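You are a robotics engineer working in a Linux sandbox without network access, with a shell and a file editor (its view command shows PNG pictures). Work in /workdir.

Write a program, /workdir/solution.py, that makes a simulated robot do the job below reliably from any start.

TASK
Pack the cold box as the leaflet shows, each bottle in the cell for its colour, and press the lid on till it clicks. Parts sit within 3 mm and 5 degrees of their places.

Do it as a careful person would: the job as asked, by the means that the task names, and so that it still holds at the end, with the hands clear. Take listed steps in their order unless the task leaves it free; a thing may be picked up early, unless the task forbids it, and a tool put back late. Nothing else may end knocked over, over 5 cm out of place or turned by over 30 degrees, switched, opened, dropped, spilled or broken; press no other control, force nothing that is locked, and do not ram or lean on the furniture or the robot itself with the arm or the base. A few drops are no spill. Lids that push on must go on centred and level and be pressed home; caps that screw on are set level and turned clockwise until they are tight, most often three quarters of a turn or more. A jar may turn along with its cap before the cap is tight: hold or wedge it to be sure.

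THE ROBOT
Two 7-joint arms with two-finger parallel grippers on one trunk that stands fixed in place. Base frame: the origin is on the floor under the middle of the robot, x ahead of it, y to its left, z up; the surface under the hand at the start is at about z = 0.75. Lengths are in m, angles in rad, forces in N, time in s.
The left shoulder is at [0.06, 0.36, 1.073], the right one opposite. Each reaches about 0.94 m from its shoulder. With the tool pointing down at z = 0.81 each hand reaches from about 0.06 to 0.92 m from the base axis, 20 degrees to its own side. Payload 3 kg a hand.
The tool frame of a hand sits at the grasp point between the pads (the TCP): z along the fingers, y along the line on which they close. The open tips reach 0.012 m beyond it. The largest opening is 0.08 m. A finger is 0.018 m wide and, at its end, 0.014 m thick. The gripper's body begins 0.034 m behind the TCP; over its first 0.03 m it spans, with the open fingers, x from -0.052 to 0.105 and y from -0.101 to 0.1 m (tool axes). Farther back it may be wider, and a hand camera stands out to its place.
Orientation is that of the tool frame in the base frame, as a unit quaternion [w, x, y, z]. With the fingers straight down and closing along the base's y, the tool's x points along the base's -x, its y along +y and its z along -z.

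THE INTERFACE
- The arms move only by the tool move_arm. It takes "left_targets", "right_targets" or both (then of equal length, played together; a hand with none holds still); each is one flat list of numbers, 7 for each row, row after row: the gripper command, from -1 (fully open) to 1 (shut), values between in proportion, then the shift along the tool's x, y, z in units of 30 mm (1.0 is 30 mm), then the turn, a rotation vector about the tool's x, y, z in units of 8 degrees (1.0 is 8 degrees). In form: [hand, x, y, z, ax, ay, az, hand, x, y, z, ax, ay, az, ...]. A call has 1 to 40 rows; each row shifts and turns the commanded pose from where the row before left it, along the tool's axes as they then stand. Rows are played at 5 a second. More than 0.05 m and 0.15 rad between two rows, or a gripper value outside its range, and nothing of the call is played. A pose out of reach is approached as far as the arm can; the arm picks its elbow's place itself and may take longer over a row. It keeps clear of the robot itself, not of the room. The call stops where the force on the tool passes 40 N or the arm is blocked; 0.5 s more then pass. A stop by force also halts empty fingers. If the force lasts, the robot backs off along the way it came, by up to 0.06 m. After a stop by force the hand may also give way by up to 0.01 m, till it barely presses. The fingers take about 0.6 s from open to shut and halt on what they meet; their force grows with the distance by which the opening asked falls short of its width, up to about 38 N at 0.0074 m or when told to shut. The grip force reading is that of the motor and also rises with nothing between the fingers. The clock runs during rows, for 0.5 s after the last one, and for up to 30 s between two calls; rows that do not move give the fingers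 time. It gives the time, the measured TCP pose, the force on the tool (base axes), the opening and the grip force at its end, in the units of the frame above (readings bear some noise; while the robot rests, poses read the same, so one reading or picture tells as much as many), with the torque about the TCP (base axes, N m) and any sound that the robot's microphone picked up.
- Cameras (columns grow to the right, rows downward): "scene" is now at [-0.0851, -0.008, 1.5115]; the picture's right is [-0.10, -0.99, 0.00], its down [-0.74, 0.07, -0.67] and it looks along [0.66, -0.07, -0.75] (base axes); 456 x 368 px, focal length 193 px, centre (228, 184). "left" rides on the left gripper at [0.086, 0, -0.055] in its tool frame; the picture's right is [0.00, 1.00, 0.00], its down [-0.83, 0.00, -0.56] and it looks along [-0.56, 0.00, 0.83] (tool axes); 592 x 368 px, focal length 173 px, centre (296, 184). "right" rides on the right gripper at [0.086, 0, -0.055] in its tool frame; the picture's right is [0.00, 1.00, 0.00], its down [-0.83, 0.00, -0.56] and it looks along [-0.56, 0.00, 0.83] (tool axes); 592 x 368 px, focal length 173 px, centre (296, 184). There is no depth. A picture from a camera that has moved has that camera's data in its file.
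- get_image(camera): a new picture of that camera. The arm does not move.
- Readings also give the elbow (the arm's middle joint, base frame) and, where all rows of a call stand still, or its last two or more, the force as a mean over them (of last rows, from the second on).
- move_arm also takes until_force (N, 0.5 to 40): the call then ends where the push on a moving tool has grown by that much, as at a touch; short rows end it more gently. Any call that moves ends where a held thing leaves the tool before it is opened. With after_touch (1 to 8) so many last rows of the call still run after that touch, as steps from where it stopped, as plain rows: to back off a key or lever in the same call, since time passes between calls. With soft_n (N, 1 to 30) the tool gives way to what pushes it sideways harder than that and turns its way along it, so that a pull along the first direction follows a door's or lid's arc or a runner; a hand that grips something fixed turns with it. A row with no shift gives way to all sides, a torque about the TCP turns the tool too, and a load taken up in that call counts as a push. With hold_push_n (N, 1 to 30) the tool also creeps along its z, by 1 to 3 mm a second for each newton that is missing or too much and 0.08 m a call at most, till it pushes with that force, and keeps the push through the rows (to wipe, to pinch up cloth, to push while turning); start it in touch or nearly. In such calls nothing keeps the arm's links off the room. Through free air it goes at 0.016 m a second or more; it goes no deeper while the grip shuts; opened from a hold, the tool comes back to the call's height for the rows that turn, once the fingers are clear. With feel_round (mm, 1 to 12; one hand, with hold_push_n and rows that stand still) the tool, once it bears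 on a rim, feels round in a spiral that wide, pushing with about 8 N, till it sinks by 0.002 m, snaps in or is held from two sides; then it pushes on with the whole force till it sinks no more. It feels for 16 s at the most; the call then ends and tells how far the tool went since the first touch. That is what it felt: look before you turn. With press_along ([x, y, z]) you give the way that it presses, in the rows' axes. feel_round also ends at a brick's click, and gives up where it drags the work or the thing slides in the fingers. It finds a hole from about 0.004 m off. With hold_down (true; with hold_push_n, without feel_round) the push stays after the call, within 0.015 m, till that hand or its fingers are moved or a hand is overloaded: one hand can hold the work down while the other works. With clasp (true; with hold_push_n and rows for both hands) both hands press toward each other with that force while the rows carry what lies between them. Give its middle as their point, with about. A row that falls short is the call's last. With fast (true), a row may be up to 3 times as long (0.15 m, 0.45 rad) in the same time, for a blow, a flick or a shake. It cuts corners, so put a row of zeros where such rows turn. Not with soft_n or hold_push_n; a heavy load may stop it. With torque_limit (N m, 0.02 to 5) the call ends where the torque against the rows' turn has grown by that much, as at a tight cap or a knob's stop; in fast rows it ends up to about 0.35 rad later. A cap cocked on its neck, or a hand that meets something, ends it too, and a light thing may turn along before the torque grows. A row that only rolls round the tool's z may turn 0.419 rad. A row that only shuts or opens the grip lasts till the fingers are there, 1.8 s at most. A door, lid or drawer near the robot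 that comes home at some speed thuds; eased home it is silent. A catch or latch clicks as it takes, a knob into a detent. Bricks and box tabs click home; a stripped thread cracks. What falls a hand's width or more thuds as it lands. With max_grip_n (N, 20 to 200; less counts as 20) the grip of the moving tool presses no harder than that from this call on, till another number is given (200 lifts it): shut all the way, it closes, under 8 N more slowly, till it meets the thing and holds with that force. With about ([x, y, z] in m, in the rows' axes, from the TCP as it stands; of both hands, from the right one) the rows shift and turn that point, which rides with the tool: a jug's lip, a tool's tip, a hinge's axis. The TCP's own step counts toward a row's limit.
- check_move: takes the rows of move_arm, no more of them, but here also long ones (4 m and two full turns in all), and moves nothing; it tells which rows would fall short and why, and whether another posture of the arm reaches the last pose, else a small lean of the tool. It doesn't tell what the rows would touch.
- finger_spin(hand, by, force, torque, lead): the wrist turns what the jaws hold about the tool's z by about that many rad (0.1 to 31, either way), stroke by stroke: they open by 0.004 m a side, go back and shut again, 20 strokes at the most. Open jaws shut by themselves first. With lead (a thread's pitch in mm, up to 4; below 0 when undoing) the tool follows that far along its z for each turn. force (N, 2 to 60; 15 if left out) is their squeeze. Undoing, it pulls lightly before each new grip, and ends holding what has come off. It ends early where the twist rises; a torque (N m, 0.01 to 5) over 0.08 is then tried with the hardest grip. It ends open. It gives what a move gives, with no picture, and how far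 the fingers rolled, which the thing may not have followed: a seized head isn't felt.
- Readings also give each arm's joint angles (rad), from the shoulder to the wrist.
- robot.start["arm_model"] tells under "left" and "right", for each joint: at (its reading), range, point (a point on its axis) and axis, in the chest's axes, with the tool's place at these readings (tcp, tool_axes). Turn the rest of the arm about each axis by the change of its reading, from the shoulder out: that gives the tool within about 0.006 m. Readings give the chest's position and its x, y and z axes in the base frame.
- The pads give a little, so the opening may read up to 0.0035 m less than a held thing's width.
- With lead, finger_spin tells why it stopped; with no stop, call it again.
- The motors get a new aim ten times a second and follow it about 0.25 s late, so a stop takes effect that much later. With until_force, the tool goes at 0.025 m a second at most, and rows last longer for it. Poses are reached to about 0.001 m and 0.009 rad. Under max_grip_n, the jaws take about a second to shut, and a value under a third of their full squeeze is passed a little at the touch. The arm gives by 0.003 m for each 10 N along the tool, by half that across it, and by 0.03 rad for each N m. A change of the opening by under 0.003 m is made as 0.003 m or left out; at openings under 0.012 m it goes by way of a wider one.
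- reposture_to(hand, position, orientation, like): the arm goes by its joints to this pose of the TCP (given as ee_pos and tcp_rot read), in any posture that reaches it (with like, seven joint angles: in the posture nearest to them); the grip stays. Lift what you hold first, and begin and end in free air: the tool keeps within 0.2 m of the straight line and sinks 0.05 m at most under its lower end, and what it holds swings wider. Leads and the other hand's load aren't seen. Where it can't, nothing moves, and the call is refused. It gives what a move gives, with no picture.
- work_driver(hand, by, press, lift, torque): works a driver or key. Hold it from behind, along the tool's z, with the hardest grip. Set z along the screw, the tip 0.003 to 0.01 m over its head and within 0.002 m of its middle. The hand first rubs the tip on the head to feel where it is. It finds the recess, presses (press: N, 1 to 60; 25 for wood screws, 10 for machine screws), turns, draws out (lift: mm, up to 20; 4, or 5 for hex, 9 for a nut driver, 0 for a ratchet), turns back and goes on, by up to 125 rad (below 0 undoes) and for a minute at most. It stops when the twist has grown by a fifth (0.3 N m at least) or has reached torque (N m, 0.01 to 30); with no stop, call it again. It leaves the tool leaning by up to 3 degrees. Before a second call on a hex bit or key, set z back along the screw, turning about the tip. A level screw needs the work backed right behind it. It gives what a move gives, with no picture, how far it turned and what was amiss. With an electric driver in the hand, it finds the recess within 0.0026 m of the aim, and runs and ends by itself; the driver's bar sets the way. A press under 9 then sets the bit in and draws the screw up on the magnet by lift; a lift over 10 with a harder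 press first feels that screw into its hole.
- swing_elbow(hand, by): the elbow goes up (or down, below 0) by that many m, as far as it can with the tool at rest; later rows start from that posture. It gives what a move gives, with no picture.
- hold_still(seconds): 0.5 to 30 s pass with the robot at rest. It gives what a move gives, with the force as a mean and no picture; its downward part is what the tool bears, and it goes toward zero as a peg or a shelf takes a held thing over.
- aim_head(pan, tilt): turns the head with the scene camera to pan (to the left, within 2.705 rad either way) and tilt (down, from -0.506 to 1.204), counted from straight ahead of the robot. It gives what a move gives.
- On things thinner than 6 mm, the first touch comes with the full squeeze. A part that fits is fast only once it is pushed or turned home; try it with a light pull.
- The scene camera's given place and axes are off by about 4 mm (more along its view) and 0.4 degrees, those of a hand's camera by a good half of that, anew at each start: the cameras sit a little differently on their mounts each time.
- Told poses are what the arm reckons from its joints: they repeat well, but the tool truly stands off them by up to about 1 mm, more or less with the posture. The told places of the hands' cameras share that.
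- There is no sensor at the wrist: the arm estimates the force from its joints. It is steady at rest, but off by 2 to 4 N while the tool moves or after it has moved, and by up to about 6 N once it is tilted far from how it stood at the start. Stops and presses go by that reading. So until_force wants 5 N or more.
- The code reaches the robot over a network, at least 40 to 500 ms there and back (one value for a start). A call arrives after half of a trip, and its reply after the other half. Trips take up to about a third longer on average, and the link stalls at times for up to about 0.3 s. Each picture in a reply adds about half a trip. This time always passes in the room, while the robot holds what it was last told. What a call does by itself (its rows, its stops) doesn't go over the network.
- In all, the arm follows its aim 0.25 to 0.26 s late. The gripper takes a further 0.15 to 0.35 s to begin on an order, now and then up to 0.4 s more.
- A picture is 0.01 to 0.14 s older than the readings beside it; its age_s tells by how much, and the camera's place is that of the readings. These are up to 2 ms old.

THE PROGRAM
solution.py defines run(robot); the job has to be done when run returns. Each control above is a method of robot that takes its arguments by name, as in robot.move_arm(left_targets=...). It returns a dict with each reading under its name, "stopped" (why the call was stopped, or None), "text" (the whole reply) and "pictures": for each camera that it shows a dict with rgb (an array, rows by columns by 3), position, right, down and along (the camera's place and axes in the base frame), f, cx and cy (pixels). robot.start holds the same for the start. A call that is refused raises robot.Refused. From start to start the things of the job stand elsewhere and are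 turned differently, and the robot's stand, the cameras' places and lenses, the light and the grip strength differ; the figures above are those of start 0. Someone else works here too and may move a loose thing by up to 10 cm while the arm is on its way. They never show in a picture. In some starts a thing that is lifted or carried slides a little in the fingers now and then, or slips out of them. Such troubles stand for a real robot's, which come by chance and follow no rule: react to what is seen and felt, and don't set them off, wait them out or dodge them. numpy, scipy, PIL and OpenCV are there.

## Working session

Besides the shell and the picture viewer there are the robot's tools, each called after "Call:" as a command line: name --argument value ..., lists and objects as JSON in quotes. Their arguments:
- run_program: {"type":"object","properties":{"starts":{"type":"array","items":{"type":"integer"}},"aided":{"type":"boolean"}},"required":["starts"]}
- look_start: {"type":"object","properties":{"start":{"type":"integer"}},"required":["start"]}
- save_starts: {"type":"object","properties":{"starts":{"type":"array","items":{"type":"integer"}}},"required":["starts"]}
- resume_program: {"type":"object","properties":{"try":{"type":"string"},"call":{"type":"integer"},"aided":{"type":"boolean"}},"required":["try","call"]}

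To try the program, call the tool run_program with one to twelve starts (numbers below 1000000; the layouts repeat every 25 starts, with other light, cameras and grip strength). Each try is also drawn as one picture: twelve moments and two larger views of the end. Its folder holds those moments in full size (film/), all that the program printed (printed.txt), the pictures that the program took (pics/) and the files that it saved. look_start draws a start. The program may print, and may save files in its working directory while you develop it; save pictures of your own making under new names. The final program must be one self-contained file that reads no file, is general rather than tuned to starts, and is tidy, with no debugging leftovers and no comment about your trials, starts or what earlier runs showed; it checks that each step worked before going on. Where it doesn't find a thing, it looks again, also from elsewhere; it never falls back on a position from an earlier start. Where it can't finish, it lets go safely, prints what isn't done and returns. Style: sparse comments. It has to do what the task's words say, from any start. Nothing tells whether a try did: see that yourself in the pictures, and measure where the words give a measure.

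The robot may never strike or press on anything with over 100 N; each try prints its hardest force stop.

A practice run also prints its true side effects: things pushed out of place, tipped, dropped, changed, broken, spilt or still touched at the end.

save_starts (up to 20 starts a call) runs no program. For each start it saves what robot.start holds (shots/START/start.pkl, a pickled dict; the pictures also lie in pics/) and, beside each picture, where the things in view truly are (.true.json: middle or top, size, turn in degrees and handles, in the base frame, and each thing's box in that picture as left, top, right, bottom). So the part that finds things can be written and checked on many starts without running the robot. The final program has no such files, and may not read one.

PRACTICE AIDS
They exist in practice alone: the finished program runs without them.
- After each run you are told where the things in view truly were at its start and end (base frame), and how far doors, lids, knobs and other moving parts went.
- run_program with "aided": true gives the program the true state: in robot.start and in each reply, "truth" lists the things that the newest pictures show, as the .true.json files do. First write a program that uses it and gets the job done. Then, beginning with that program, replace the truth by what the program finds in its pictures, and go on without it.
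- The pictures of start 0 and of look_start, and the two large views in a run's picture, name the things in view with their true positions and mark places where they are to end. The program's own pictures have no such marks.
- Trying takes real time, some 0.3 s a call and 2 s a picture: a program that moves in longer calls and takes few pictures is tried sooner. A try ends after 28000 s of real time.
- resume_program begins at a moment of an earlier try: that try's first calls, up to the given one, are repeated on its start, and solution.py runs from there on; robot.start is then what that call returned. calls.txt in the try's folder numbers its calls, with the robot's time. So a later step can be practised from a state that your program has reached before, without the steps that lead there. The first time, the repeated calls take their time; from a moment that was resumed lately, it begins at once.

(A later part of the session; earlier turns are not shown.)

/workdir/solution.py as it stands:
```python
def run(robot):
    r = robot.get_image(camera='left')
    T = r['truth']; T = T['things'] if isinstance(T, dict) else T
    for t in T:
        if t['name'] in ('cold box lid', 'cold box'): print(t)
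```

```bash
cd /workdir/dev; cat t22.py; python t22.py '0[345]*' 2>&1 | cut -c1-170 | tail -60
```

```text
import glob,re,sys
for d in sorted(glob.glob('/workdir/runs/'+sys.argv[1])):
    try: L=open(d+'/log.txt').read().split('\n')
    except: continue
    for i,l in enumerate(L):
        if ' STOP ' in l and 'left the tool' in l:
            pl=[x for x in L[:i] if ' PLAN ' in x or ' STAGE ' in x]; sh=[x for x in L[:i] if ' shut ' in x]
            if not pl or not sh: continue
            m=re.search(r'(PLAN|STAGE) (.*?) (left|right).*from (\[.*?\])',pl[-1])
            if not m: continue
            nx=[x for x in L[i:] if (' PLAN ' in x or ' STAGE ' in x) and m[2] in x or 'SCOOP' in x]
            n=re.search(r'from (\[.*?\]) tilt (\S+)',nx[0]) if nx else None
            print(d[-11:],m[2],'dt %.1f'%(float(l.split()[0])-float(sh[-1].split()[0])),re.search(r'row \d+',l)[0],m[4],'->',n.groups() if n else None)
036_start50 yellow bottle dt 6.4 row 10 [299.9 104.5 2.5] -> ('[418.9 -23.3 12.7]', '90.8')
036_start51 ice pack dt 5.9 row 6 [315.0 -147.0 -0.0] -> ('[235.0 -147.0 0.0]', '0.00936')
036_start51 green bottle dt 6.4 row 8 [350.6 41.6 -0.5] -> ('[250.8 -49.4 -0.4]', '0.179')
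036_start51 yellow bottle dt 7.9 row 8 [274.8 24.0 -0.5] -> None
036_start52 ice pack dt 1.6 row 4 [235.0 -147.0 0.0] -> ('[234.6 -147.4 0.3]', '0.0754')
036_start52 ice pack dt 5.3 row 3 [234.6 -147.4 0.3] -> ('[315.0 -147.0 0.0]', '0.0314')
036_start52 pink bottle dt 6.3 row 8 [270.6 68.2 -0.3] -> ('[199.8 -62.6 0.3]', '0.0677')
036_start52 yellow bottle dt 3.5 row 2 [282.2 -36.1 0.1] -> ('[281.9 -35.9 -0.1]', '0.183')
036_start52 yellow bottle dt 3.2 row 4 [281.9 -35.9 -0.1] -> ('[280.8 -34.5 -0.1]', '0.16')
036_start52 green bottle dt 3.7 row 2 [370.2 71.8 -0.1] -> ('[370.3 71.3 -0.1]', '0.248')
036_start52 yellow bottle dt 3.9 row 2 [188.2 74.0 -0.5] -> ('[189.6 76.1 -0.5]', '0.19')
036_start54 ice pack dt 6.6 row 6 [235.0 -147.0 0.0] -> ('[164.3 -64.5 0.4]', '0.196')
036_start54 pink bottle dt 8.4 row 13 [264.8 74.1 -0.1] -> ('[374.8 -206.3 0.4]', '0.204')
036_start55 ice pack dt 3.2 row 5 [235.0 -147.0 0.0] -> ('[234.5 -147.0 -0.2]', '0.0792')
036_start55 ice pack dt 4.8 row 8 [235.0 -147.0 0.0] -> ('[234.5 -147.0 -0.2]', '0.0792')
036_start55 pink bottle dt 5.4 row 2 [275.7 -37.0 -0.2] -> ('[274.3 -34.0 -0.6]', '0.229')
036_start55 yellow bottle dt 6.8 row 10 [387.3 -22.6 -0.8] -> ('[237.0 105.6 2.2]', '42.4')
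036_start55 pink bottle dt 5.7 row 4 [276.0 40.4 -0.5] -> ('[288.3 8.6 -0.1]', '0.184')
036_start55 pink bottle dt 6.9 row 8 [-210.0 -125.0 0.0] -> ('[31.4 -81.2 36.6]', '89.6')
036_start55 lid dt 57.6 row 1 [-317.8 -4.1 0.3] -> ('[-317.3 5.4 0.4]', '0.913')
036_start55 lid dt 5.6 row 3 [-317.8 -4.1 0.3] -> ('[-317.3 5.4 0.4]', '0.913')
036_start56 pink bottle dt 4.7 row 1 [276.8 41.4 -0.5] -> ('[276.9 44.7 -0.2]', '0.32')
036_start56 yellow bottle dt 7.1 row 4 [201.3 40.5 -0.2] -> ('[201.9 40.8 0.2]', '0.134')
036_start56 green bottle dt 5.3 row 5 [179.5 -47.8 -0.0] -> ('[238.9 108.6 4.5]', '50.6')
036_start56 yellow bottle dt 7.3 row 6 [381.1 -70.3 0.1] -> ('[276.2 -109.8 22.3]', '90.5')
036_start56 green bottle dt 4.7 row 1 [210.0 -90.0 0.0] -> ('[206.3 -89.0 -0.0]', '0.375')
036_start56 pink bottle dt 5.2 row 1 [70.8 -125.6 -0.2] -> ('[70.5 -124.7 -0.2]', '0.21')
036_start56 lid dt 3.4 row 2 [-270.4 -62.9 1.1] -> ('[-271.8 -62.0 1.0]', '0.422')
036_start57 ice pack dt 3.9 row 4 [315.0 -147.0 0.0] -> ('[315.7 -146.5 0.2]', '0.0491')
036_start57 pink bottle dt 5.4 row 2 [264.1 84.0 -1.2] -> ('[168.3 -195.9 -0.3]', '0.415')
036_start57 yellow bottle dt 7.4 row 10 [95.6 -120.0 -0.0] -> ('[484.1 88.7 -9.9]', '0.774')
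036_start60 ice pack dt 1.3 row 4 [235.0 -147.0 0.0] -> ('[236.4 -147.7 0.3]', '0.0934')
036_start60 ice pack dt 6.2 row 10 [315.0 -147.0 0.0] -> None
036_start60 pink bottle dt 5.6 row 5 [276.1 39.7 -0.2] -> ('[254.7 38.4 -0.1]', '0.2')
036_start60 yellow bottle dt 3.6 row 4 [200.9 41.3 -0.5] -> ('[201.1 41.6 -0.6]', '0.717')
036_start60 green bottle dt 1.5 row 4 [480.8 58.2 -9.8] -> ('[481.5 57.8 -9.9]', '1.02')
036_start60 green bottle dt 3.6 row 4 [481.5 57.8 -9.9] -> ('[481.3 58.3 -9.9]', '0.884')
036_start60 pink bottle dt 7.0 row 13 [359.7 17.1 -0.5] -> ('[61.7 -11.9 13.7]', '12')
036_start61 ice pack dt 3.4 row 3 [235.0 -147.0 0.0] -> ('[235.3 -147.1 -0.2]', '0.0258')
036_start61 yellow bottle dt 6.1 row 6 [200.0 41.5 -0.7] -> ('[391.9 -190.7 -5.4]', '0.391')
036_start61 green bottle dt 5.5 row 2 [215.2 -32.3 -0.3] -> ('[213.5 -31.8 -0.2]', '0.287')
036_start61 yellow bottle dt 5.1 row 4 [283.0 18.4 21.6] -> ('[296.7 5.7 21.4]', '91.1')
036_start61 green bottle dt 3.4 row 3 [423.7 80.0 -9.2] -> ('[422.9 79.6 -9.7]', '0.403')
036_start61 pink bottle dt 5.7 row 5 [277.3 -17.6 -0.5] -> ('[223.4 -17.4 -0.2]', '0.263')
036_start61 lid dt 6.4 row 10 [-245.0 -160.0 0.0] -> ('[-288.4 -48.8 -9.3]', '0.439')
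036_start62 pink bottle dt 5.8 row 4 [273.4 78.5 -0.0] -> ('[371.3 -175.2 -0.1]', '0.226')
036_start62 yellow bottle dt 1.5 row 4 [375.5 -54.3 -0.5] -> ('[374.9 -54.5 -0.5]', '0.339')
036_start62 yellow bottle dt 5.8 row 4 [374.9 -54.5 -0.5] -> ('[373.1 -56.0 -0.5]', '0.122')
036_start62 green bottle dt 6.7 row 4 [366.7 51.4 -0.5] -> ('[366.6 51.6 -0.5]', '0.201')
036_start62 pink bottle dt 4.8 row 1 [275.1 86.1 4.8] -> ('[275.2 85.3 5.0]', '52.6')
036_start62 lid dt 4.9 row 2 [-310.1 -70.3 0.4] -> ('[-310.8 -69.5 0.6]', '0.183')
037_start79 ice pack dt 2.7 row 3 [315.0 -147.0 0.0] -> ('[315.4 -147.1 0.0]', '0.184')
48_start100 yellow bottle dt 2.9 row 4 [418.7 -25.1 12.5] -> ('[488.1 -26.8 -9.4]', '0.491')
48_start100 yellow bottle dt 1.5 row 4 [488.1 -26.8 -9.4] -> ('[492.1 -28.2 -9.5]', '0.379')
48_start104 green bottle dt 6.4 row 22 [412.1 53.7 12.4] -> ('[407.1 -97.1 13.6]', '90.9')
48_start110 green bottle dt 3.7 row 7 [480.3 56.6 -9.2] -> ('[455.3 22.8 -9.3]', '0.489')
051_start16 ice pack dt 1.6 row 4 [235.0 -147.0 0.0] -> ('[235.8 -145.9 -0.0]', '0.35')
051_start22 pink bottle dt 1.5 row 4 [472.7 67.6 -9.7] -> ('[476.7 66.0 -9.7]', '0.284')
051_start24 ice pack dt 1.7 row 4 [315.0 -147.0 0.0] -> ('[314.3 -148.5 0.1]', '0.145')
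051_start24 green bottle dt 4.7 row 10 [350.0 -55.0 0.0] -> ('[188.2 -43.2 9.0]', '30.1')
```

```bash
cd /workdir/dev; cat build.sh; ls; ./build.sh final; wc /workdir/solution.py; ls /workdir | head -50
```

```text
#!/bin/bash
# build.sh [extra files]: development build; build.sh final: tidy build
cd /workdir/dev
if [ "$1" = final ]; then cat p[0-9]_*.py | grep -v '#DEV$' | sed -e :a -e '/^\n*$/{$d;N;ba' -e '}' > ../solution.py; else cat p[0-9]_*.py devhead.py "$@" > ../solution.py; fi
python -m py_compile ../solution.py && rm -rf ../__pycache__; wc -l ../solution.py
base0.py
build.sh
devhead.py
e1.py
e10.py
e11.py
e12.py
e13.py
e2.py
e3.py
e4.py
e5.py
e6.py
e7.py
e8.py
e9.py
ed.py
lab.py
lg.sh
m1.py
m2.py
meas.py
mont.py
mv.py
p1_geo.py
p2_arm.py
p3_see.py
p4_move.py
p5_find.py
p6_bench.py
p7_hand.py
p8_job.py
res.py
slip.py
t0.py
t1.py
t10.py
t11.py
t12.py
t13.py
t14.py
t15.py
t16.py
t17.py
t18.py
t19.py
t2.py
t20.py
t21.py
t22.py
t23.py
t24.py
t25.py
t26.py
t27.py
t28.py
t3.py
t30.py
t31.py
t32.py
t33.py
t4.py
t5.py
t6.py
t7.py
t8.py
t9.py
util.py
x.py
2149 ../solution.py
  2149  13308 107387 /workdir/solution.py
dev
keep
pics
runs
shots
solution.py
start0
up.py
v
```

```bash
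cd /workdir; sed -n 1,720p solution.py
```

```text
"""Packs the cold box as its leaflet shows and presses the lid on.

Every part is a small 3-D model that is fitted to the pictures. The box frame has its origin under
the middle of the box, x toward the logger's end and y away from the parts' holders.
"""
import itertools
import re

import cv2
import numpy as np
from scipy.ndimage import gaussian_filter
from scipy.spatial.transform import Rotation

UP = np.array([0.0, 0.0, 1.0])
DOWN = np.diag([-1.0, 1.0, -1.0])


class Trouble(Exception):
    """A step didn't work."""


# ---------------------------------------------------------------- geometry

def turn(vector):
    return Rotation.from_rotvec(vector).as_matrix()


def turn_of(matrix):
    return Rotation.from_matrix(matrix).as_rotvec()


def pose(position=(0, 0, 0), axes=None):
    T = np.eye(4)
    T[:3, 3] = position
    if axes is not None:
        T[:3, :3] = axes
    return T


def flat(x, y, z=0.0, yaw=0.0):
    c, s = np.cos(yaw), np.sin(yaw)
    return np.array([[c, -s, 0, x], [s, c, 0, y], [0, 0, 1, z], [0, 0, 0, 1.0]])


def twist(six):
    return pose(six[:3], turn(six[3:]))


def untwist(T):
    return np.r_[T[:3, 3], turn_of(T[:3, :3])]


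def inv(T):
    return pose(-T[:3, 3] @ T[:3, :3], T[:3, :3].T)


def carry(T, points):
    return np.asarray(points, float) @ T[:3, :3].T + T[:3, 3]


def shifted(T, by):
    return pose(T[:3, 3] + by, T[:3, :3])


def raised(T, by):
    return shifted(T, by * UP)


def unit(v):
    return v / (np.linalg.norm(v, axis=-1, keepdims=True) + 1e-12)


def wrap(angle):
    return (angle + np.pi) % (2 * np.pi) - np.pi


def yaw_of(T):
    return np.arctan2(T[..., 1, 0], T[..., 0, 0])


def tilt_of(T):
    return np.arccos(np.clip(T[2, 2], -1, 1))


def swing_to(axis):
    """The shortest turn that takes the upward direction to this axis, as a rotation vector."""
    normal = np.cross(UP, axis)
    return unit(normal) * np.arctan2(np.linalg.norm(normal, axis=-1, keepdims=True), axis[..., 2:])


def tool_axes(heading, pitch=0.0):
    """Fingers down, the camera looking toward heading; pitch swings the fingertips that way."""
    return turn([0, 0, heading]) @ turn([0, -pitch, 0]) @ DOWN


# ---------------------------------------------------------------- shapes

SIDES = 12


def block(x0, x1, y0, y1, z0, z1):
    """A convex solid is a set of planes, (normal, -offset) in each row."""
    (x0, x1), (y0, y1) = sorted((x0, x1)), sorted((y0, y1))
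    planes = [(1, 0, 0, -x1), (-1, 0, 0, x0), (0, 1, 0, -y1), (0, -1, 0, y0), (0, 0, 1, -z1), (0, 0, -1, z0)]
    return np.array(planes + planes[:1] * (SIDES - 4), float)


def cone(r0, z0, r1, z1):
    a = np.arange(SIDES) * 2 * np.pi / SIDES
    slope = (r1 - r0) / (z1 - z0)
    side = np.c_[np.cos(a), np.sin(a), np.full(SIDES, -slope), np.full(SIDES, slope * z0 - r0)]
    return np.vstack([side / np.hypot(1, slope), [(0, 0, 1, -z1), (0, 0, -1, z0)]])


def outline(hx, hy, z):
    c = [(-hx, -hy, z), (hx, -hy, z), (hx, hy, z), (-hx, hy, z)]
    return [(c[i], c[(i + 1) % 4]) for i in range(4)]


def posts(hx, hy, z0, z1):
    return [((x, y, z0), (x, y, z1)) for x in (-hx, hx) for y in (-hy, hy)]


def ring(x, y, z, r, start=0.0, end=2 * np.pi, n=24):
    a = np.linspace(start, end, n + 1)
    p = np.c_[x + 1.004 * r * np.cos(a), y + 1.004 * r * np.sin(a), np.full(n + 1, z)]
    return list(zip(p[:-1], p[1:]))


def skin(x0, x1, y0, y1, z0, z1, step):
    """Points all over the faces of a block."""
    axes = [np.linspace(a, b, int(np.ceil(abs(b - a) / step)) + 1) for a, b in ((x0, x1), (y0, y1), (z0, z1))]
    grid = np.stack(np.meshgrid(*axes, indexing='ij'), -1)
    inner = np.zeros(grid.shape[:3], bool)
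    inner[1:-1, 1:-1, 1:-1] = True
    return grid[~inner]


class Shape:
    """Edges to be found in pictures, solids that hide and obstruct, and points on the surface."""

    greys = 1.0  # how much an edge in brightness counts beside one in colour
    fewest = 1  # the least number of points that are sought on a line
    stoutness = 0.0005  # how much stouter or slimmer than it is it may look

    def __init__(self, lines, solids, hull, shrink=0.0004):
        self.lines = np.array(lines, float).reshape(-1, 2, 3)
        self.solids = np.array(solids)
        self.hull = np.array(hull, float)
        self.shrink = shrink
        self.height = self.hull[:, 2].max()
        self.middle = (self.hull.min(0) + self.hull.max(0)) / 2
        self.radius = np.linalg.norm(self.hull - self.middle, axis=1).max()

    def edges(self, eye):
        return self.lines

    def outward(self, points):
        """The way in which each edge point moves when the thing looks stouter than it is."""
        return np.sign(points) * (0, 1, 0)


class Round(Shape):
    """A body of revolution, given as (radius, height) pairs from the foot up."""

    def __init__(self, profile, creases):
        self.sections = [(*a, *b) for a, b in zip(profile, profile[1:]) if b[1] > a[1]]
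        self.profile, self.creases = profile, creases
        a = np.arange(12) * np.pi / 6
        hull = [(r * np.cos(t), r * np.sin(t), z) for r0, z0, r1, z1 in self.sections for t in a
                for r, z in np.linspace((r0, z0), (r1, z1), int((z1 - z0) / 0.015) + 2)]
        super().__init__([], [cone(*s) for s in self.sections], hull, shrink=0.0012)

    def edges(self, eye):
        away, toward = np.hypot(*eye[:2]) + 1e-9, np.arctan2(eye[1], eye[0])
        lines = []
        for r0, z0, r1, z1 in self.sections:
            k = (r0 + (r1 - r0) * (eye[2] - z0) / (z1 - z0)) / away
            if abs(k) < 1 and z1 - z0 > 0.005:
                for a in (toward + np.arccos(k), toward - np.arccos(k)):
                    lines.append([(r * np.cos(a), r * np.sin(a), z) for r, z in ((r0, z0), (r1, z1))])
        for r, z in self.creases:
            lines += ring(0, 0, z, r, n=24 if r > 0.01 else 12)
        return np.array(lines, float)

    def outward(self, points):
        return unit(points * (1, 1, 0))


FLOOR, RIB, SHOULDER, RIM = 0.016, 0.060, 0.074, 0.084
TABLE, BOARD_THICK = 0.75, 0.009
HOLE = (0.086, -0.0268)
SLOT_X = 0.0247
CELL_X, CELL_Y = 0.051, 0.026
POCKET_X = 0.107
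LID_BODY, LID_TOP = 0.050, 0.071


def box_shape():
    lines = outline(0.134, 0.0665, SHOULDER) + outline(0.126, 0.0585, RIM) + outline(0.118, 0.0505, RIM)
    lines += posts(0.134, 0.0665, 0.015, SHOULDER) + ring(*HOLE, RIB, 0.0066, n=12)
    solids = [block(-0.134, 0.134, -0.0665, 0.0665, 0, FLOOR)]
    for s in (1, -1):
        lines.append(((s * 0.0962, -0.0505, RIB), (s * 0.0962, 0.0505, RIB)))
        for t in (0.002, -0.002):
            lines += [((s * 0.076, t, RIB), (s * 0.076, np.sign(t) * 0.0505, RIB)),
                      ((s * 0.076, t, RIB), (s * 0.0837, t, RIB)), ((s * 0.076, t, RIB), (s * 0.076, t, FLOOR))]
        solids += [block(s * 0.118, s * 0.134, -0.0665, 0.0665, 0, SHOULDER),
                   block(s * 0.118, s * 0.126, -0.0585, 0.0585, 0, RIM),
                   block(-0.134, 0.134, s * 0.0505, s * 0.0665, 0, SHOULDER),
                   block(-0.126, 0.126, s * 0.0505, s * 0.0585, 0, RIM),
                   block(s * 0.076, s * 0.0962, -0.0505, 0.0505, 0, RIB)]
    return Shape(lines, solids, skin(-0.134, 0.134, -0.0665, 0.0665, 0, RIM, 0.02))


def card_shape(half, slots):
    t, h = 0.0015, 0.056
    ends = [-half] + [x + d for x in slots for d in (-0.0048, 0.0048)] + [half]
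    lines = posts(half, t, 0.003, h) + [((x, -t, z), (x, t, z)) for x in (-half, half) for z in (0, h)]
    for y in (-t, t):
        lines += [((a, y, h), (b, y, h)) for a, b in zip(ends[::2], ends[1::2])]
        lines += [((x + d, y, 0.030), (x + d, y, 0.052)) for x in slots for d in (-0.0018, 0.0018)]
        lines += [((s * 0.006, y, 0), (s * half, y, 0)) for s in (-1, 1)]
    return Shape(lines, [block(-half, half, -t, t, 0, h)], skin(-half, half, -t, t, 0, h, 0.015), 0.0002)


class Rounded(Shape):
    """A shape with a bar on it whose edges are rounded, so that only its silhouette is sharp."""

    def __init__(self, half, foot, rounding, lines=(), solids=(), hull=()):
        x, y, z = half
        span = (-x, x, -y, y, foot, foot + 2 * z)
        super().__init__(lines, [block(*span), *solids], [*skin(*span, 0.02), *hull],
                         np.array([[0.65 * rounding]] + [[0.0004]] * len(solids)))
        self.core, self.centre, self.rounding = np.array(half) - rounding, (0, 0, foot + z), rounding

    def edges(self, eye):
        lines, eye = list(self.lines), eye - self.centre
        for along in range(3):
            i, j = (along + 1) % 3, (along + 2) % 3
            for signs in itertools.product((1, -1), repeat=2):
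                corner = self.core[[i, j]] * signs
                d = eye[[i, j]] - corner
                spread = np.arccos(min(1, self.rounding / np.linalg.norm(d)))
                for a in np.arctan2(d[1], d[0]) + np.array([spread, -spread]):
                    normal = np.array([np.cos(a), np.sin(a)])
                    if (normal * signs >= 0).all():
                        line = np.zeros((2, 3))
                        line[:, [i, j]] = corner + self.rounding * normal
                        line[:, along] = -self.core[along], self.core[along]
                        lines.append(line + self.centre)
        return np.array(lines).reshape(-1, 2, 3)


def lid_shape():
    x, y = 0.1342, 0.0666
    span = (-x, x, -y, y, 0, LID_BODY)
    lines = outline(x, y, 0) + outline(x, y, LID_BODY) + posts(x, y, 0, LID_BODY)
    return Rounded((0.045, 0.013, 0.013), LID_BODY - 0.0042, 0.003, lines, [block(*span)], skin(*span, 0.025))


SLANT = pose((0, 0, 0.138), turn([np.radians(55), 0, 0]))


def leaflet_shape():
    x, y = 0.21, 0.162
    sheet, foot = block(-x, x, -y, y, -0.02, 0) @ inv(SLANT), block(-x, x, 0.0, 0.1, 0, 0.12)
    return Shape(carry(SLANT, outline(x, y, 0)), [sheet, foot], carry(SLANT, skin(-x, x, -y, y, -0.02, 0, 0.1)))


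# Holders on the packing board: the part that stands in it, and its place in the box frame.
HOLDERS = [('long divider', -0.030, -0.124, 0), ('short divider', -0.095, -0.180, 0),
           ('short divider', 0.035, -0.180, 0), ('ice pack', 0.235, -0.147, np.pi / 2),
           ('ice pack', 0.315, -0.147, np.pi / 2), ('logger', 0.145, -0.137, 0)]
HOLDER_SIZE = {'long divider': (0.062, 0.012, 0.015), 'short divider': (0.040, 0.012, 0.015),
               'ice pack': (0.032, 0.018, 0.016), 'logger': (0.015, 0.015, 0.025)}
BOARD_SPAN = (-0.39, 0.39, -0.21, 0.086)


def board_shape():
    solids = [block(*BOARD_SPAN, -0.02, 0), block(-0.9, 0.7, -0.235, 0.6, -0.1, -BOARD_THICK),
              block(-0.145, 0.145, -0.035, 0.035, -0.01, 0.012), block(-0.05, 0.05, -0.078, 0.078, -0.01, 0.012)]
    for name, x, y, yaw in HOLDERS:
        hx, hy, h = HOLDER_SIZE[name]
        solids.append(block(-hx, hx, -hy, hy, -0.01, h) @ inv(flat(x, y, 0, yaw)))
    return Shape([], solids, skin(-0.9, 0.7, -0.25, 0.6, -0.1, 0.025, 1.0))


def zone(*span):
    """A space to keep out of: that of the goods behind the board, or of a parked arm about its shoulder."""
    return Shape([], [block(*span)], skin(*span, 1.0))


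SHAPES = {
    'box': box_shape(), 'board': board_shape(), 'leaflet': leaflet_shape(),
    'backdrop': zone(-0.45, 0.13, 0.147, 0.5, -0.01, 0.75), 'arm': zone(-0.2, 0.5, -0.15, 0.15, -0.4, 0.5),
    'lid': lid_shape(), 'long divider': card_shape(0.0827, (-SLOT_X, SLOT_X)),
    'short divider': card_shape(0.0493, ()), 'ice pack': Rounded((0.049, 0.010, 0.043), 0, 0.005),
    'logger': Round([(0.0056, 0), (0.0056, 0.061), (0.0073, 0.064), (0.0073, 0.088)], [(0.0073, 0.0876)]),
    'bottle': Round([(0.0185, 0), (0.0212, 0.003), (0.0212, 0.060), (0.0147, 0.073), (0.0147, 0.092)],
                    [(0.0185, 0), (0.0213, 0.060), (0.0147, 0.0733), (0.0147, 0.092)]),
}
SHAPES['ice pack'].greys, SHAPES['ice pack'].fewest = 0.1, 12
SHAPES['bottle'].greys = SHAPES['logger'].greys = 0.3
SHAPES['box'].stoutness = SHAPES['long divider'].stoutness = SHAPES['short divider'].stoutness = 0
TINTS = {'ice pack': 'blue', 'logger': 'orange'}


class Thing:
    def __init__(self, kind, at, colour=None):
        self.kind, self.at, self.colour = kind, at, TINTS.get(kind, colour)
        self.shape = SHAPES[kind]
        self.name = f'{colour} {kind}' if kind == 'bottle' else kind
        self.packed = self.restood = False

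    def solids(self):
        return self.shape.solids @ inv(self.at)

    def middle(self):
        return carry(self.at, self.shape.middle)


def solid(things):
    return [t for t in things if t.kind != 'backdrop']


def gaps(points, things, radii=0.0):
    """How far each point stays from the things, up to 0.05; below zero where it enters them."""
    least = np.full(len(points), 0.05) + radii
    for thing in things:
        near = np.linalg.norm(points - thing.middle(), axis=1) < thing.shape.radius + least
        if near.any():
            planes = thing.solids()
            least[near] = np.minimum(least[near], (planes[..., :3] @ points[near].T + planes[..., 3:]).max(1).min(0))
    return least - radii


def gap(points, things, radii=0.0):
    return gaps(points, things, radii).min()


def hidden(eye, points, solids, grown):
    """Which points a solid, grown by so much, hides from the eye."""
    start = solids[..., :3] @ eye + solids[..., 3] - grown
    rate = solids[..., :3] @ (points - eye).T
    rate[np.abs(rate) < 1e-12] = 1e-12
    t = -start[..., None] / rate
    enter, leave = np.where(rate < 0, t, 0).max(1), np.where(rate > 0, t, 1).min(1)
    return (np.maximum(enter, 0) < np.minimum(leave, 1)).any(0)


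# ---------------------------------------------------------------- arms

EYE = pose((0.086, 0, -0.055), np.array([[0, 1, 0], [-0.8268, 0, -0.5624], [-0.5624, 0, 0.8268]]).T)
WIDE = 0.08
PARKED = 0.6
OUT_OF_REACH = 'out of reach'
ROW_UNITS = np.repeat([0.03, np.radians(8)], 3)
SCATTER = np.diag(np.repeat([0.001, 0.005], 3) ** 2)
PALM = np.vstack([skin(-0.021, 0.021, -0.101, 0.101, -0.050, -0.0345, 0.011),
                  skin(-0.032, 0.032, -0.104, 0.104, -0.125, -0.058, 0.023),
                  skin(-0.052, -0.03, -0.017, 0.017, -0.085, -0.041, 0.012),
                  skin(0.068, 0.105, -0.018, 0.018, -0.075, -0.036, 0.013),
                  skin(0.03, 0.07, -0.008, 0.008, -0.095, -0.062, 0.02)])
FINGER = np.array([(x, y, z) for z, w, y0, y1 in ((0.012, 0.009, 0.002, 0.014), (0.003, 0.009, 0, 0.015),
                                                  (-0.007, 0.0095, 0.002, 0.016), (-0.017, 0.0105, 0.008, 0.022),
                                                  (-0.027, 0.0105, 0.012, 0.027))
                   for x in (-w, 0, w) for y in (y0, (y0 + y1) / 2, y1)])


def hand_points(opening):
    finger = FINGER + (0, opening / 2, 0)
    return np.vstack([PALM, finger, finger * (1, -1, 1)])


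def finger_solids(opening):
    w = opening / 2
    return np.array([block(-0.0105, 0.0105, s * (w + y0), s * (w + y1), z0, z1) for s in (1, -1)
                     for y0, y1, z0, z1 in ((0, 0.015, -0.012, 0.012), (0.005, 0.027, -0.04, -0.008))])
< truncated lines 380-439 >
...      q[:, 0] = -self.sign * bearing
        q[:, 6] = self.sign * (self.split(poses)[1] - bearing)
        free = [0, 1, 3, 4, 5, 6]
        for _ in range(16):
            R, p, points, axes = self.chain(q)
            miss = np.c_[poses[:, :3, 3] - p, 0.3 * turn_of(poses[:, :3, :3] @ R.transpose(0, 2, 1))]
            J = np.concatenate([np.cross(axes, p[:, None] - points), 0.3 * axes], 2)[:, free]
            step = np.linalg.solve(J @ J.transpose(0, 2, 1) + 1e-4 * np.eye(6), J @ miss[..., None])[..., 0]
            q[:, free] += step / np.maximum(1, np.abs(step).max(1, keepdims=True) / 0.4)
            q[:, 3] = np.maximum(q[:, 3], 0.6)
        room = np.minimum(q - self.range[:, 0], self.range[:, 1] - q).min(1)
        cost = (4 * np.maximum(0, 1.1 - q[:, 3]) ** 2 + 6 * np.maximum(0, 0.5 - q[:, 5]) ** 2
                + 3 * np.maximum(0, 0.5 - room) ** 2 + 0.15 * q[:, 4] ** 2 + 0.03 * q[:, 6] ** 2
                + 4 * np.maximum(0, q[:, 3] - 2.4) * np.abs(q[:, 4]))
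        for T in self.shunned:
            cost += 3 * (np.abs(poses - T)[:, :3] * (1, 1, 1, 5) < 0.35).all((1, 2))
        cost[(np.linalg.norm(miss, axis=1) > 0.0005) | (room < 0.04) | (q[:, 5] < 0.15)] = np.inf
        return q, cost

    def effort(self, poses):
        """How awkward each pose of an array is; fingers that point upward are ruled out."""
        costs = np.full(poses.shape[:-2], np.inf)
        downward = poses[..., 2, 2] < 0.05
        if downward.any():
            costs[downward] = self.solve(poses[downward])[1]
        return costs

    def links(self, q):
        """Balls that cover the forearm and the wrist, for rows of joint angles: middles and radii."""
        _, tip, points, axes = self.chain(q)
        elbow, wrist, flange = points[:, 3], points[:, 5], points[:, 6]
        balls = [(elbow + t * (wrist - elbow), 0.065) for t in (0, 0.25, 0.5, 0.75)]
        balls += [(wrist + t * axes[:, 5], 0.055) for t in (-0.06, 0, 0.06)]
        balls += [(flange + t * unit(flange - tip), 0.05) for t in (0.035, 0.08, 0.13)]
        return np.vstack([b[0] for b in balls]), np.repeat([b[1] for b in balls], len(q))

    def is_contorted(self):
        """Whether the joints have strayed far from the posture that solve() reckons with."""
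        q = self.solve([self.at])[0][0]
        planned, real = self.chain(np.array([q, self.joints]))[2][:, 3]
        return np.linalg.norm(planned - real) > 0.15 or np.abs(q - self.joints)[[2, 4]].max() > 1.3 or self.is_flipped()

    def is_flipped(self):
        """Whether the wrist is bent backward, where it soon comes to its end."""
        return self.joints[5] < 0.05

    def home(self, way=PARKED, out=0.38):
        way *= self.sign
        return pose(self.shoulder + (out * np.cos(way), out * np.sin(way), 0), tool_axes(way))

    def straighten(self):
        """Brings strayed joints back to the usual posture, in hops up and home. Tells whether it got there."""
        home = self.home()
        if self.at[2, 3] < home[2, 3] - 0.1:
            self.move(raised(self.aim, 0.04), until_force=12)
        first, usual, start = self.joints, self.solve([home])[0][0], self.at[:3, 3]
        for share in np.linspace(0, 1, int(np.abs(usual - first).max() / 0.4) + 3)[1:]:
            q = first + share * (usual - first)
            place = start + (home[:3, 3] - start) * (share, share, min(1, 4 * share)) + 0.08 * np.sin(np.pi * share) * UP
            for _ in range(20):
                q = np.clip(q, *(self.range + (0.08, -0.08)).T)
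                (R,), (p,), (points,), (axes,) = self.chain(q[None])
                J = np.cross(axes, p - points)
                q = q + J @ np.linalg.solve(J.T @ J + 0.01 * np.eye(3), place - p)
            x, y, z, w = Rotation.from_matrix(R).as_quat().tolist()
            try:
                self.read(self.robot.reposture_to(hand=self.side, position=p.tolist(), orientation=[w, x, y, z],
                                                  like=q.tolist()))
            except self.robot.Refused:
                continue
            if self.reply['stopped']:
                break
        self.aim, self.doubt = self.at, SCATTER
        return not self.short_of(home, 0.03)

    def between(self, A, B, step=0.04, angle=0.13):
        """Poses from A (left out) to B, turning the way round that the wrist allows."""
        (lean0, heading0), (lean1, heading1) = self.split(A), self.split(B)
        swept = np.linalg.norm(lean1 - lean0) + abs(heading1 - heading0)
        n = int(max(1, np.ceil(np.linalg.norm(B[:3, 3] - A[:3, 3]) / step), np.ceil(swept / angle)))
        return [pose(A[:3, 3] + t * (B[:3, 3] - A[:3, 3]),
                     turn(lean0 + t * (lean1 - lean0)) @ tool_axes(heading0 + t * (heading1 - heading0)))
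                for t in np.arange(1, n + 1) / n]

    def play(self, poses, **options):
        """Leads the tool through the poses. Returns why it was stopped, or None."""
        grip = float(np.clip(1 - 2 * self.width / WIDE, -1, 1))
        for first in range(0, len(poses), 40):
            way = [self.aim, *poses[first:first + 40]]
            steps = [untwist(inv(A) @ B) / ROW_UNITS for A, B in zip(way, way[1:])]
            rows = [float(v) for step in steps for v in (grip, *step)]
            self.read(self.robot.move_arm(**{self.side + '_targets': rows}, **options))
            stopped = self.reply['stopped'] or (OUT_OF_REACH if 'out of reach' in self.reply['text'] else None)
            self.track(way, stopped or '', free=not options)
            if stopped or self.short_of(way[-1], 0.02):
                return stopped or OUT_OF_REACH
        return None

    def track(self, way, stopped, free):
        """Keeps account of the commanded pose, about which the measured one scatters.

        An error in its axes shows as a drift over a long way, so a Kalman filter follows both.
        """
        row = re.search(r"row (\d+).*on the row's line", stopped)
        drift = np.eye(6)
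        drift[:3, 3:] = np.cross(way[-1][:3, 3] - way[0][:3, 3], np.eye(3))
        self.doubt = drift @ self.doubt @ drift.T + 0.01 * SCATTER
        if row:
            A, B = way[int(row[1]) - 1:][:2]
            line = B[:3, 3] - A[:3, 3]
            share = np.clip(line @ (self.at[:3, 3] - A[:3, 3]) / (line @ line + 1e-12), 0, 1)
            self.aim = A @ twist(share * untwist(inv(A) @ B))
            self.doubt[:3, :3] += SCATTER[:3, :3]
        elif stopped or self.short_of(way[-1], 0.015):
            self.aim, self.doubt = self.at, SCATTER
        elif not free or np.allclose(way[0], way[-1]):
            self.aim = way[-1]
        else:
            miss = np.r_[self.at[:3, 3] - way[-1][:3, 3], turn_of(self.at[:3, :3] @ way[-1][:3, :3].T)]
            gain = self.doubt @ np.linalg.inv(self.doubt + SCATTER)
            error, self.doubt = gain @ miss, self.doubt - gain @ self.doubt
            self.aim = pose(way[-1][:3, 3] + error[:3], turn(error[3:]) @ way[-1][:3, :3])

    def move(self, *goals, step=0.04, **options):
        poses = [self.aim]
        for goal in goals:
            poses += poses[1:][-1:] + self.between(poses[-1], goal, step)
        return self.play(poses[1:], **options)

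    def feel(self, poses, firmer=0):
        """Plays the poses till the tool touches something. The force reads less surely when the tool is tilted."""
        return self.play(poses, until_force=float(11 - 5 * self.aim[2, 2] ** 2 + firmer))

    def short_of(self, T, slack=0.006):
        off = untwist(inv(T) @ self.at)
        return np.linalg.norm(off[:3]) > slack or np.linalg.norm(off[3:]) > 6 * slack

    def jaws(self, width):
        self.width = width
        self.play([self.aim] * 3)

    def rest(self):
        self.read(self.robot.hold_still(seconds=0.5))


# ---------------------------------------------------------------- pictures

class Camera:
    """What has been learnt of a camera: how it sits on its mount, and its colour cast."""

    def __init__(self, name):
        self.name = name
        self.mount = np.eye(4)
        self.gains = np.ones(3, np.float32)
        self.known = False


MOUNT_SPREAD = [0.002, 0.002, 0.0045, 0.004, 0.004, 0.004]


def ramp(value, low, high):
    return np.clip((value - low) / (high - low), 0, 1)


# Middle and half-width of the hue, and the least saturation.
HUES = {'pink': (338, 17, 0.36), 'green': (122, 26, 0.36), 'yellow': (45, 10, 0.70), 'blue': (208, 16, 0.50),
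        'orange': (17, 10, 0.68), 'wood': (35, 13, 0.28)}
FLAVOURS = ('pink', 'green', 'yellow')


class View:
    def __init__(self, picture, camera, opening=None):
        axes = np.array([picture['right'], picture['down'], picture['along']], float).T
        self.told = pose(picture['position'], Rotation.from_matrix(axes).as_matrix())
        self.camera, self.opening = camera, opening
        self.f, self.centre = picture['f'], np.array([picture['cx'], picture['cy']])
        self.rgb = cv2.GaussianBlur(np.asarray(picture['rgb'])[..., :3].astype(np.float32), (0, 0), 0.5)
        self.size = np.array(self.rgb.shape[1::-1])
        self.tool = None if opening is None else self.told @ inv(EYE)
        self.usable = np.ones(self.rgb.shape[:2], np.float32)
        if opening is not None:
            self.usable[int(self.centre[1] + 0.76 * self.f):] = 0
            for side in (1, -1):
                for part in (FINGER[:, 2] > -0.01, FINGER[:, 2] < 0):
                    points = np.vstack([FINGER[part], FINGER[part] - (0, 0, 0.008)]) + (0, opening / 2, 0)
                    pixels = self.pixels(carry(inv(EYE), points * (1, side, 1)))
                    cv2.fillConvexPoly(self.usable, cv2.convexHull(pixels.round().astype(np.int32)), 0)
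            self.usable = cv2.erode(self.usable, np.ones((13, 13)))
        self.usable[:3] = self.usable[-3:] = self.usable[:, :3] = self.usable[:, -3:] = 0

    @property
    def eye(self):
        return self.told @ self.camera.mount

    def pixels(self, local):
        ahead = local[..., 2:] > 0.02
        return np.where(ahead, self.centre + self.f * local[..., :2] / np.maximum(local[..., 2:], 0.02), -99.0)

    def project(self, points):
        return self.pixels(carry(inv(self.eye), points))

    @staticmethod
    def sample(image, pixels, method=cv2.INTER_LINEAR):
        spots = (pixels.reshape(-1, 2) - 0.5).astype(np.float32)
        count = len(spots)
        spots = np.vstack([spots, np.zeros((-count % 512 + 512, 2), np.float32)]).reshape(-1, 512, 2)
        values = cv2.remap(image, spots, None, method).reshape(-1, *image.shape[2:])
        return values[:count].reshape(pixels.shape[:-1] + image.shape[2:])

    def colours(self, pale=1.0):
        """For each colour a picture that runs from 0 to 1 where that colour shows."""
        hue, saturation, value = cv2.split(cv2.cvtColor(self.rgb * self.camera.gains / 255, cv2.COLOR_RGB2HSV))
        lit = ramp(value, 0.05, 0.12) * self.usable
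        maps = {name: lit * ramp(saturation / pale, least - 0.08, least + 0.04)
                * ramp(np.abs((hue - middle + 180) % 360 - 180), width + 3, width - 3)
                for name, (middle, width, least) in HUES.items()}
        maps['wood'] *= 1 - maps['yellow']
        maps['white'] = self.usable * ramp(saturation, 0.3, 0.2) * ramp(value, 0.25, 0.4)
        return maps

    def slopes(self, pixels, normals, reach, greys=1.0):
        """How fast the picture changes along each normal, in half pixels to just beyond reach; and the peaks."""
        steps = np.arange(-reach - 1.5, reach + 1.51, 0.5)
        across = pixels[:, None] + steps[:, None] * normals[:, None]
        along = normals[:, None, ::-1] * (1, -1)
        profile = sum(self.sample(self.rgb, across + k * along, cv2.INTER_CUBIC) for k in (-1.3, 0, 1.3)) / 3
        profile = (2 - greys) * (profile - (1 - greys) * profile.mean(2, keepdims=True))
        slope = np.linalg.norm(profile[:, 2:] - profile[:, :-2], axis=2)
        return slope, (slope[:, 1:-1] >= slope[:, :-2]) & (slope[:, 1:-1] > slope[:, 2:])

    def find_edges(self, pixels, normals, reach, greys=1.0):
        """The offset along each normal to the likeliest edge within reach, and that edge's strength."""
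        slope, peak = self.slopes(pixels, normals, reach, greys)
        steps = np.arange(-reach - 0.5, reach + 0.51, 0.5)
        merit = peak * np.sqrt(slope[:, 1:-1]) * np.exp(-0.5 * (steps / (0.7 * reach)) ** 2)
        row, best = np.arange(len(pixels)), merit.argmax(1)
        a, b, c = slope[row, best], slope[row, best + 1], slope[row, best + 2]
        return steps[best] + 0.25 * (a - c) / np.minimum(a - 2 * b + c, -1e-6), b * (merit.max(1) > 0)


def visible_edges(view, eye, shape, at, others):
    """Points on the shape's edges that the view shows, with their pixels and normals."""
    local = inv(eye) @ at
    seen_from = inv(local)[:3, 3]
    lines = shape.edges(seen_from)
    span = np.linalg.norm(lines[:, 1] - lines[:, 0], axis=1)
    spacing = max(0.002, 3 * np.linalg.norm(seen_from - shape.middle) / view.f)
    counts = np.maximum(np.where(span > 0.008, shape.fewest, 1), span / spacing).astype(int)
    lines = np.repeat(lines, counts, axis=0)
    share = np.concatenate([(np.arange(n) + 0.5) / n for n in counts] + [np.zeros(0)])[:, None]
    points = lines[:, 0] + share * (lines[:, 1] - lines[:, 0])
    pixels = view.pixels(carry(local, points))
    along = view.pixels(carry(local, points + 1e-4 * unit(lines[:, 1] - lines[:, 0]))) - pixels
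    keep = (view.sample(view.usable, pixels) > 0.99) & (np.linalg.norm(along, axis=1) > 1e-3)
    keep[keep] = ~hidden(seen_from, points[keep], shape.solids, -shape.shrink)
    for other in others:
        if keep.any():
            grown = -0.001 if other.kind in ('board', 'leaflet') else 0.0012
            keep[keep] = ~hidden(eye[:3, 3], carry(at, points[keep]), other.solids(), grown)
    return points[keep], pixels[keep], unit(along[keep])[:, ::-1] * (1, -1)


def worth(strength):
    return 0.6 * ramp(strength, 2.5, 7) + 0.4 * ramp(strength, 7, 25)


def best_shift(edges, effects):
    """A search over the unknowns, counted in their spreads, for the values that put most points on edges.

    Each row of edges marks the edges along one point's normal; effects tell how the unknowns move it.
    """
    random = np.random.default_rng(0)
    _, sizes, ways = np.linalg.svd(effects / np.sqrt(len(effects)), full_matrices=False)
    ways, sizes = ways[sizes > 0.15], sizes[sizes > 0.15]
    moves = (2 * ways @ effects.T).astype(np.float32)
    rows, last = np.arange(len(edges)) * edges.shape[1], edges.shape[1] - 1
    trials = random.normal(size=(3000, len(ways))) * random.uniform(0.3, 1.3, (3000, 1))
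    for blur, kept in ((1.5, 40), (1.2, 24), (1.0, 12), (0.8, 6), (0.7, 3), (0.6, 1)):
        table = np.zeros_like(edges)
        for k in range(-int(5 * blur), int(5 * blur) + 1):
            np.maximum(table, np.roll(edges, k, 1) * np.exp(-0.5 * (k / 2 / blur) ** 2), out=table)
        table[:, [0, -1]] = 0
```

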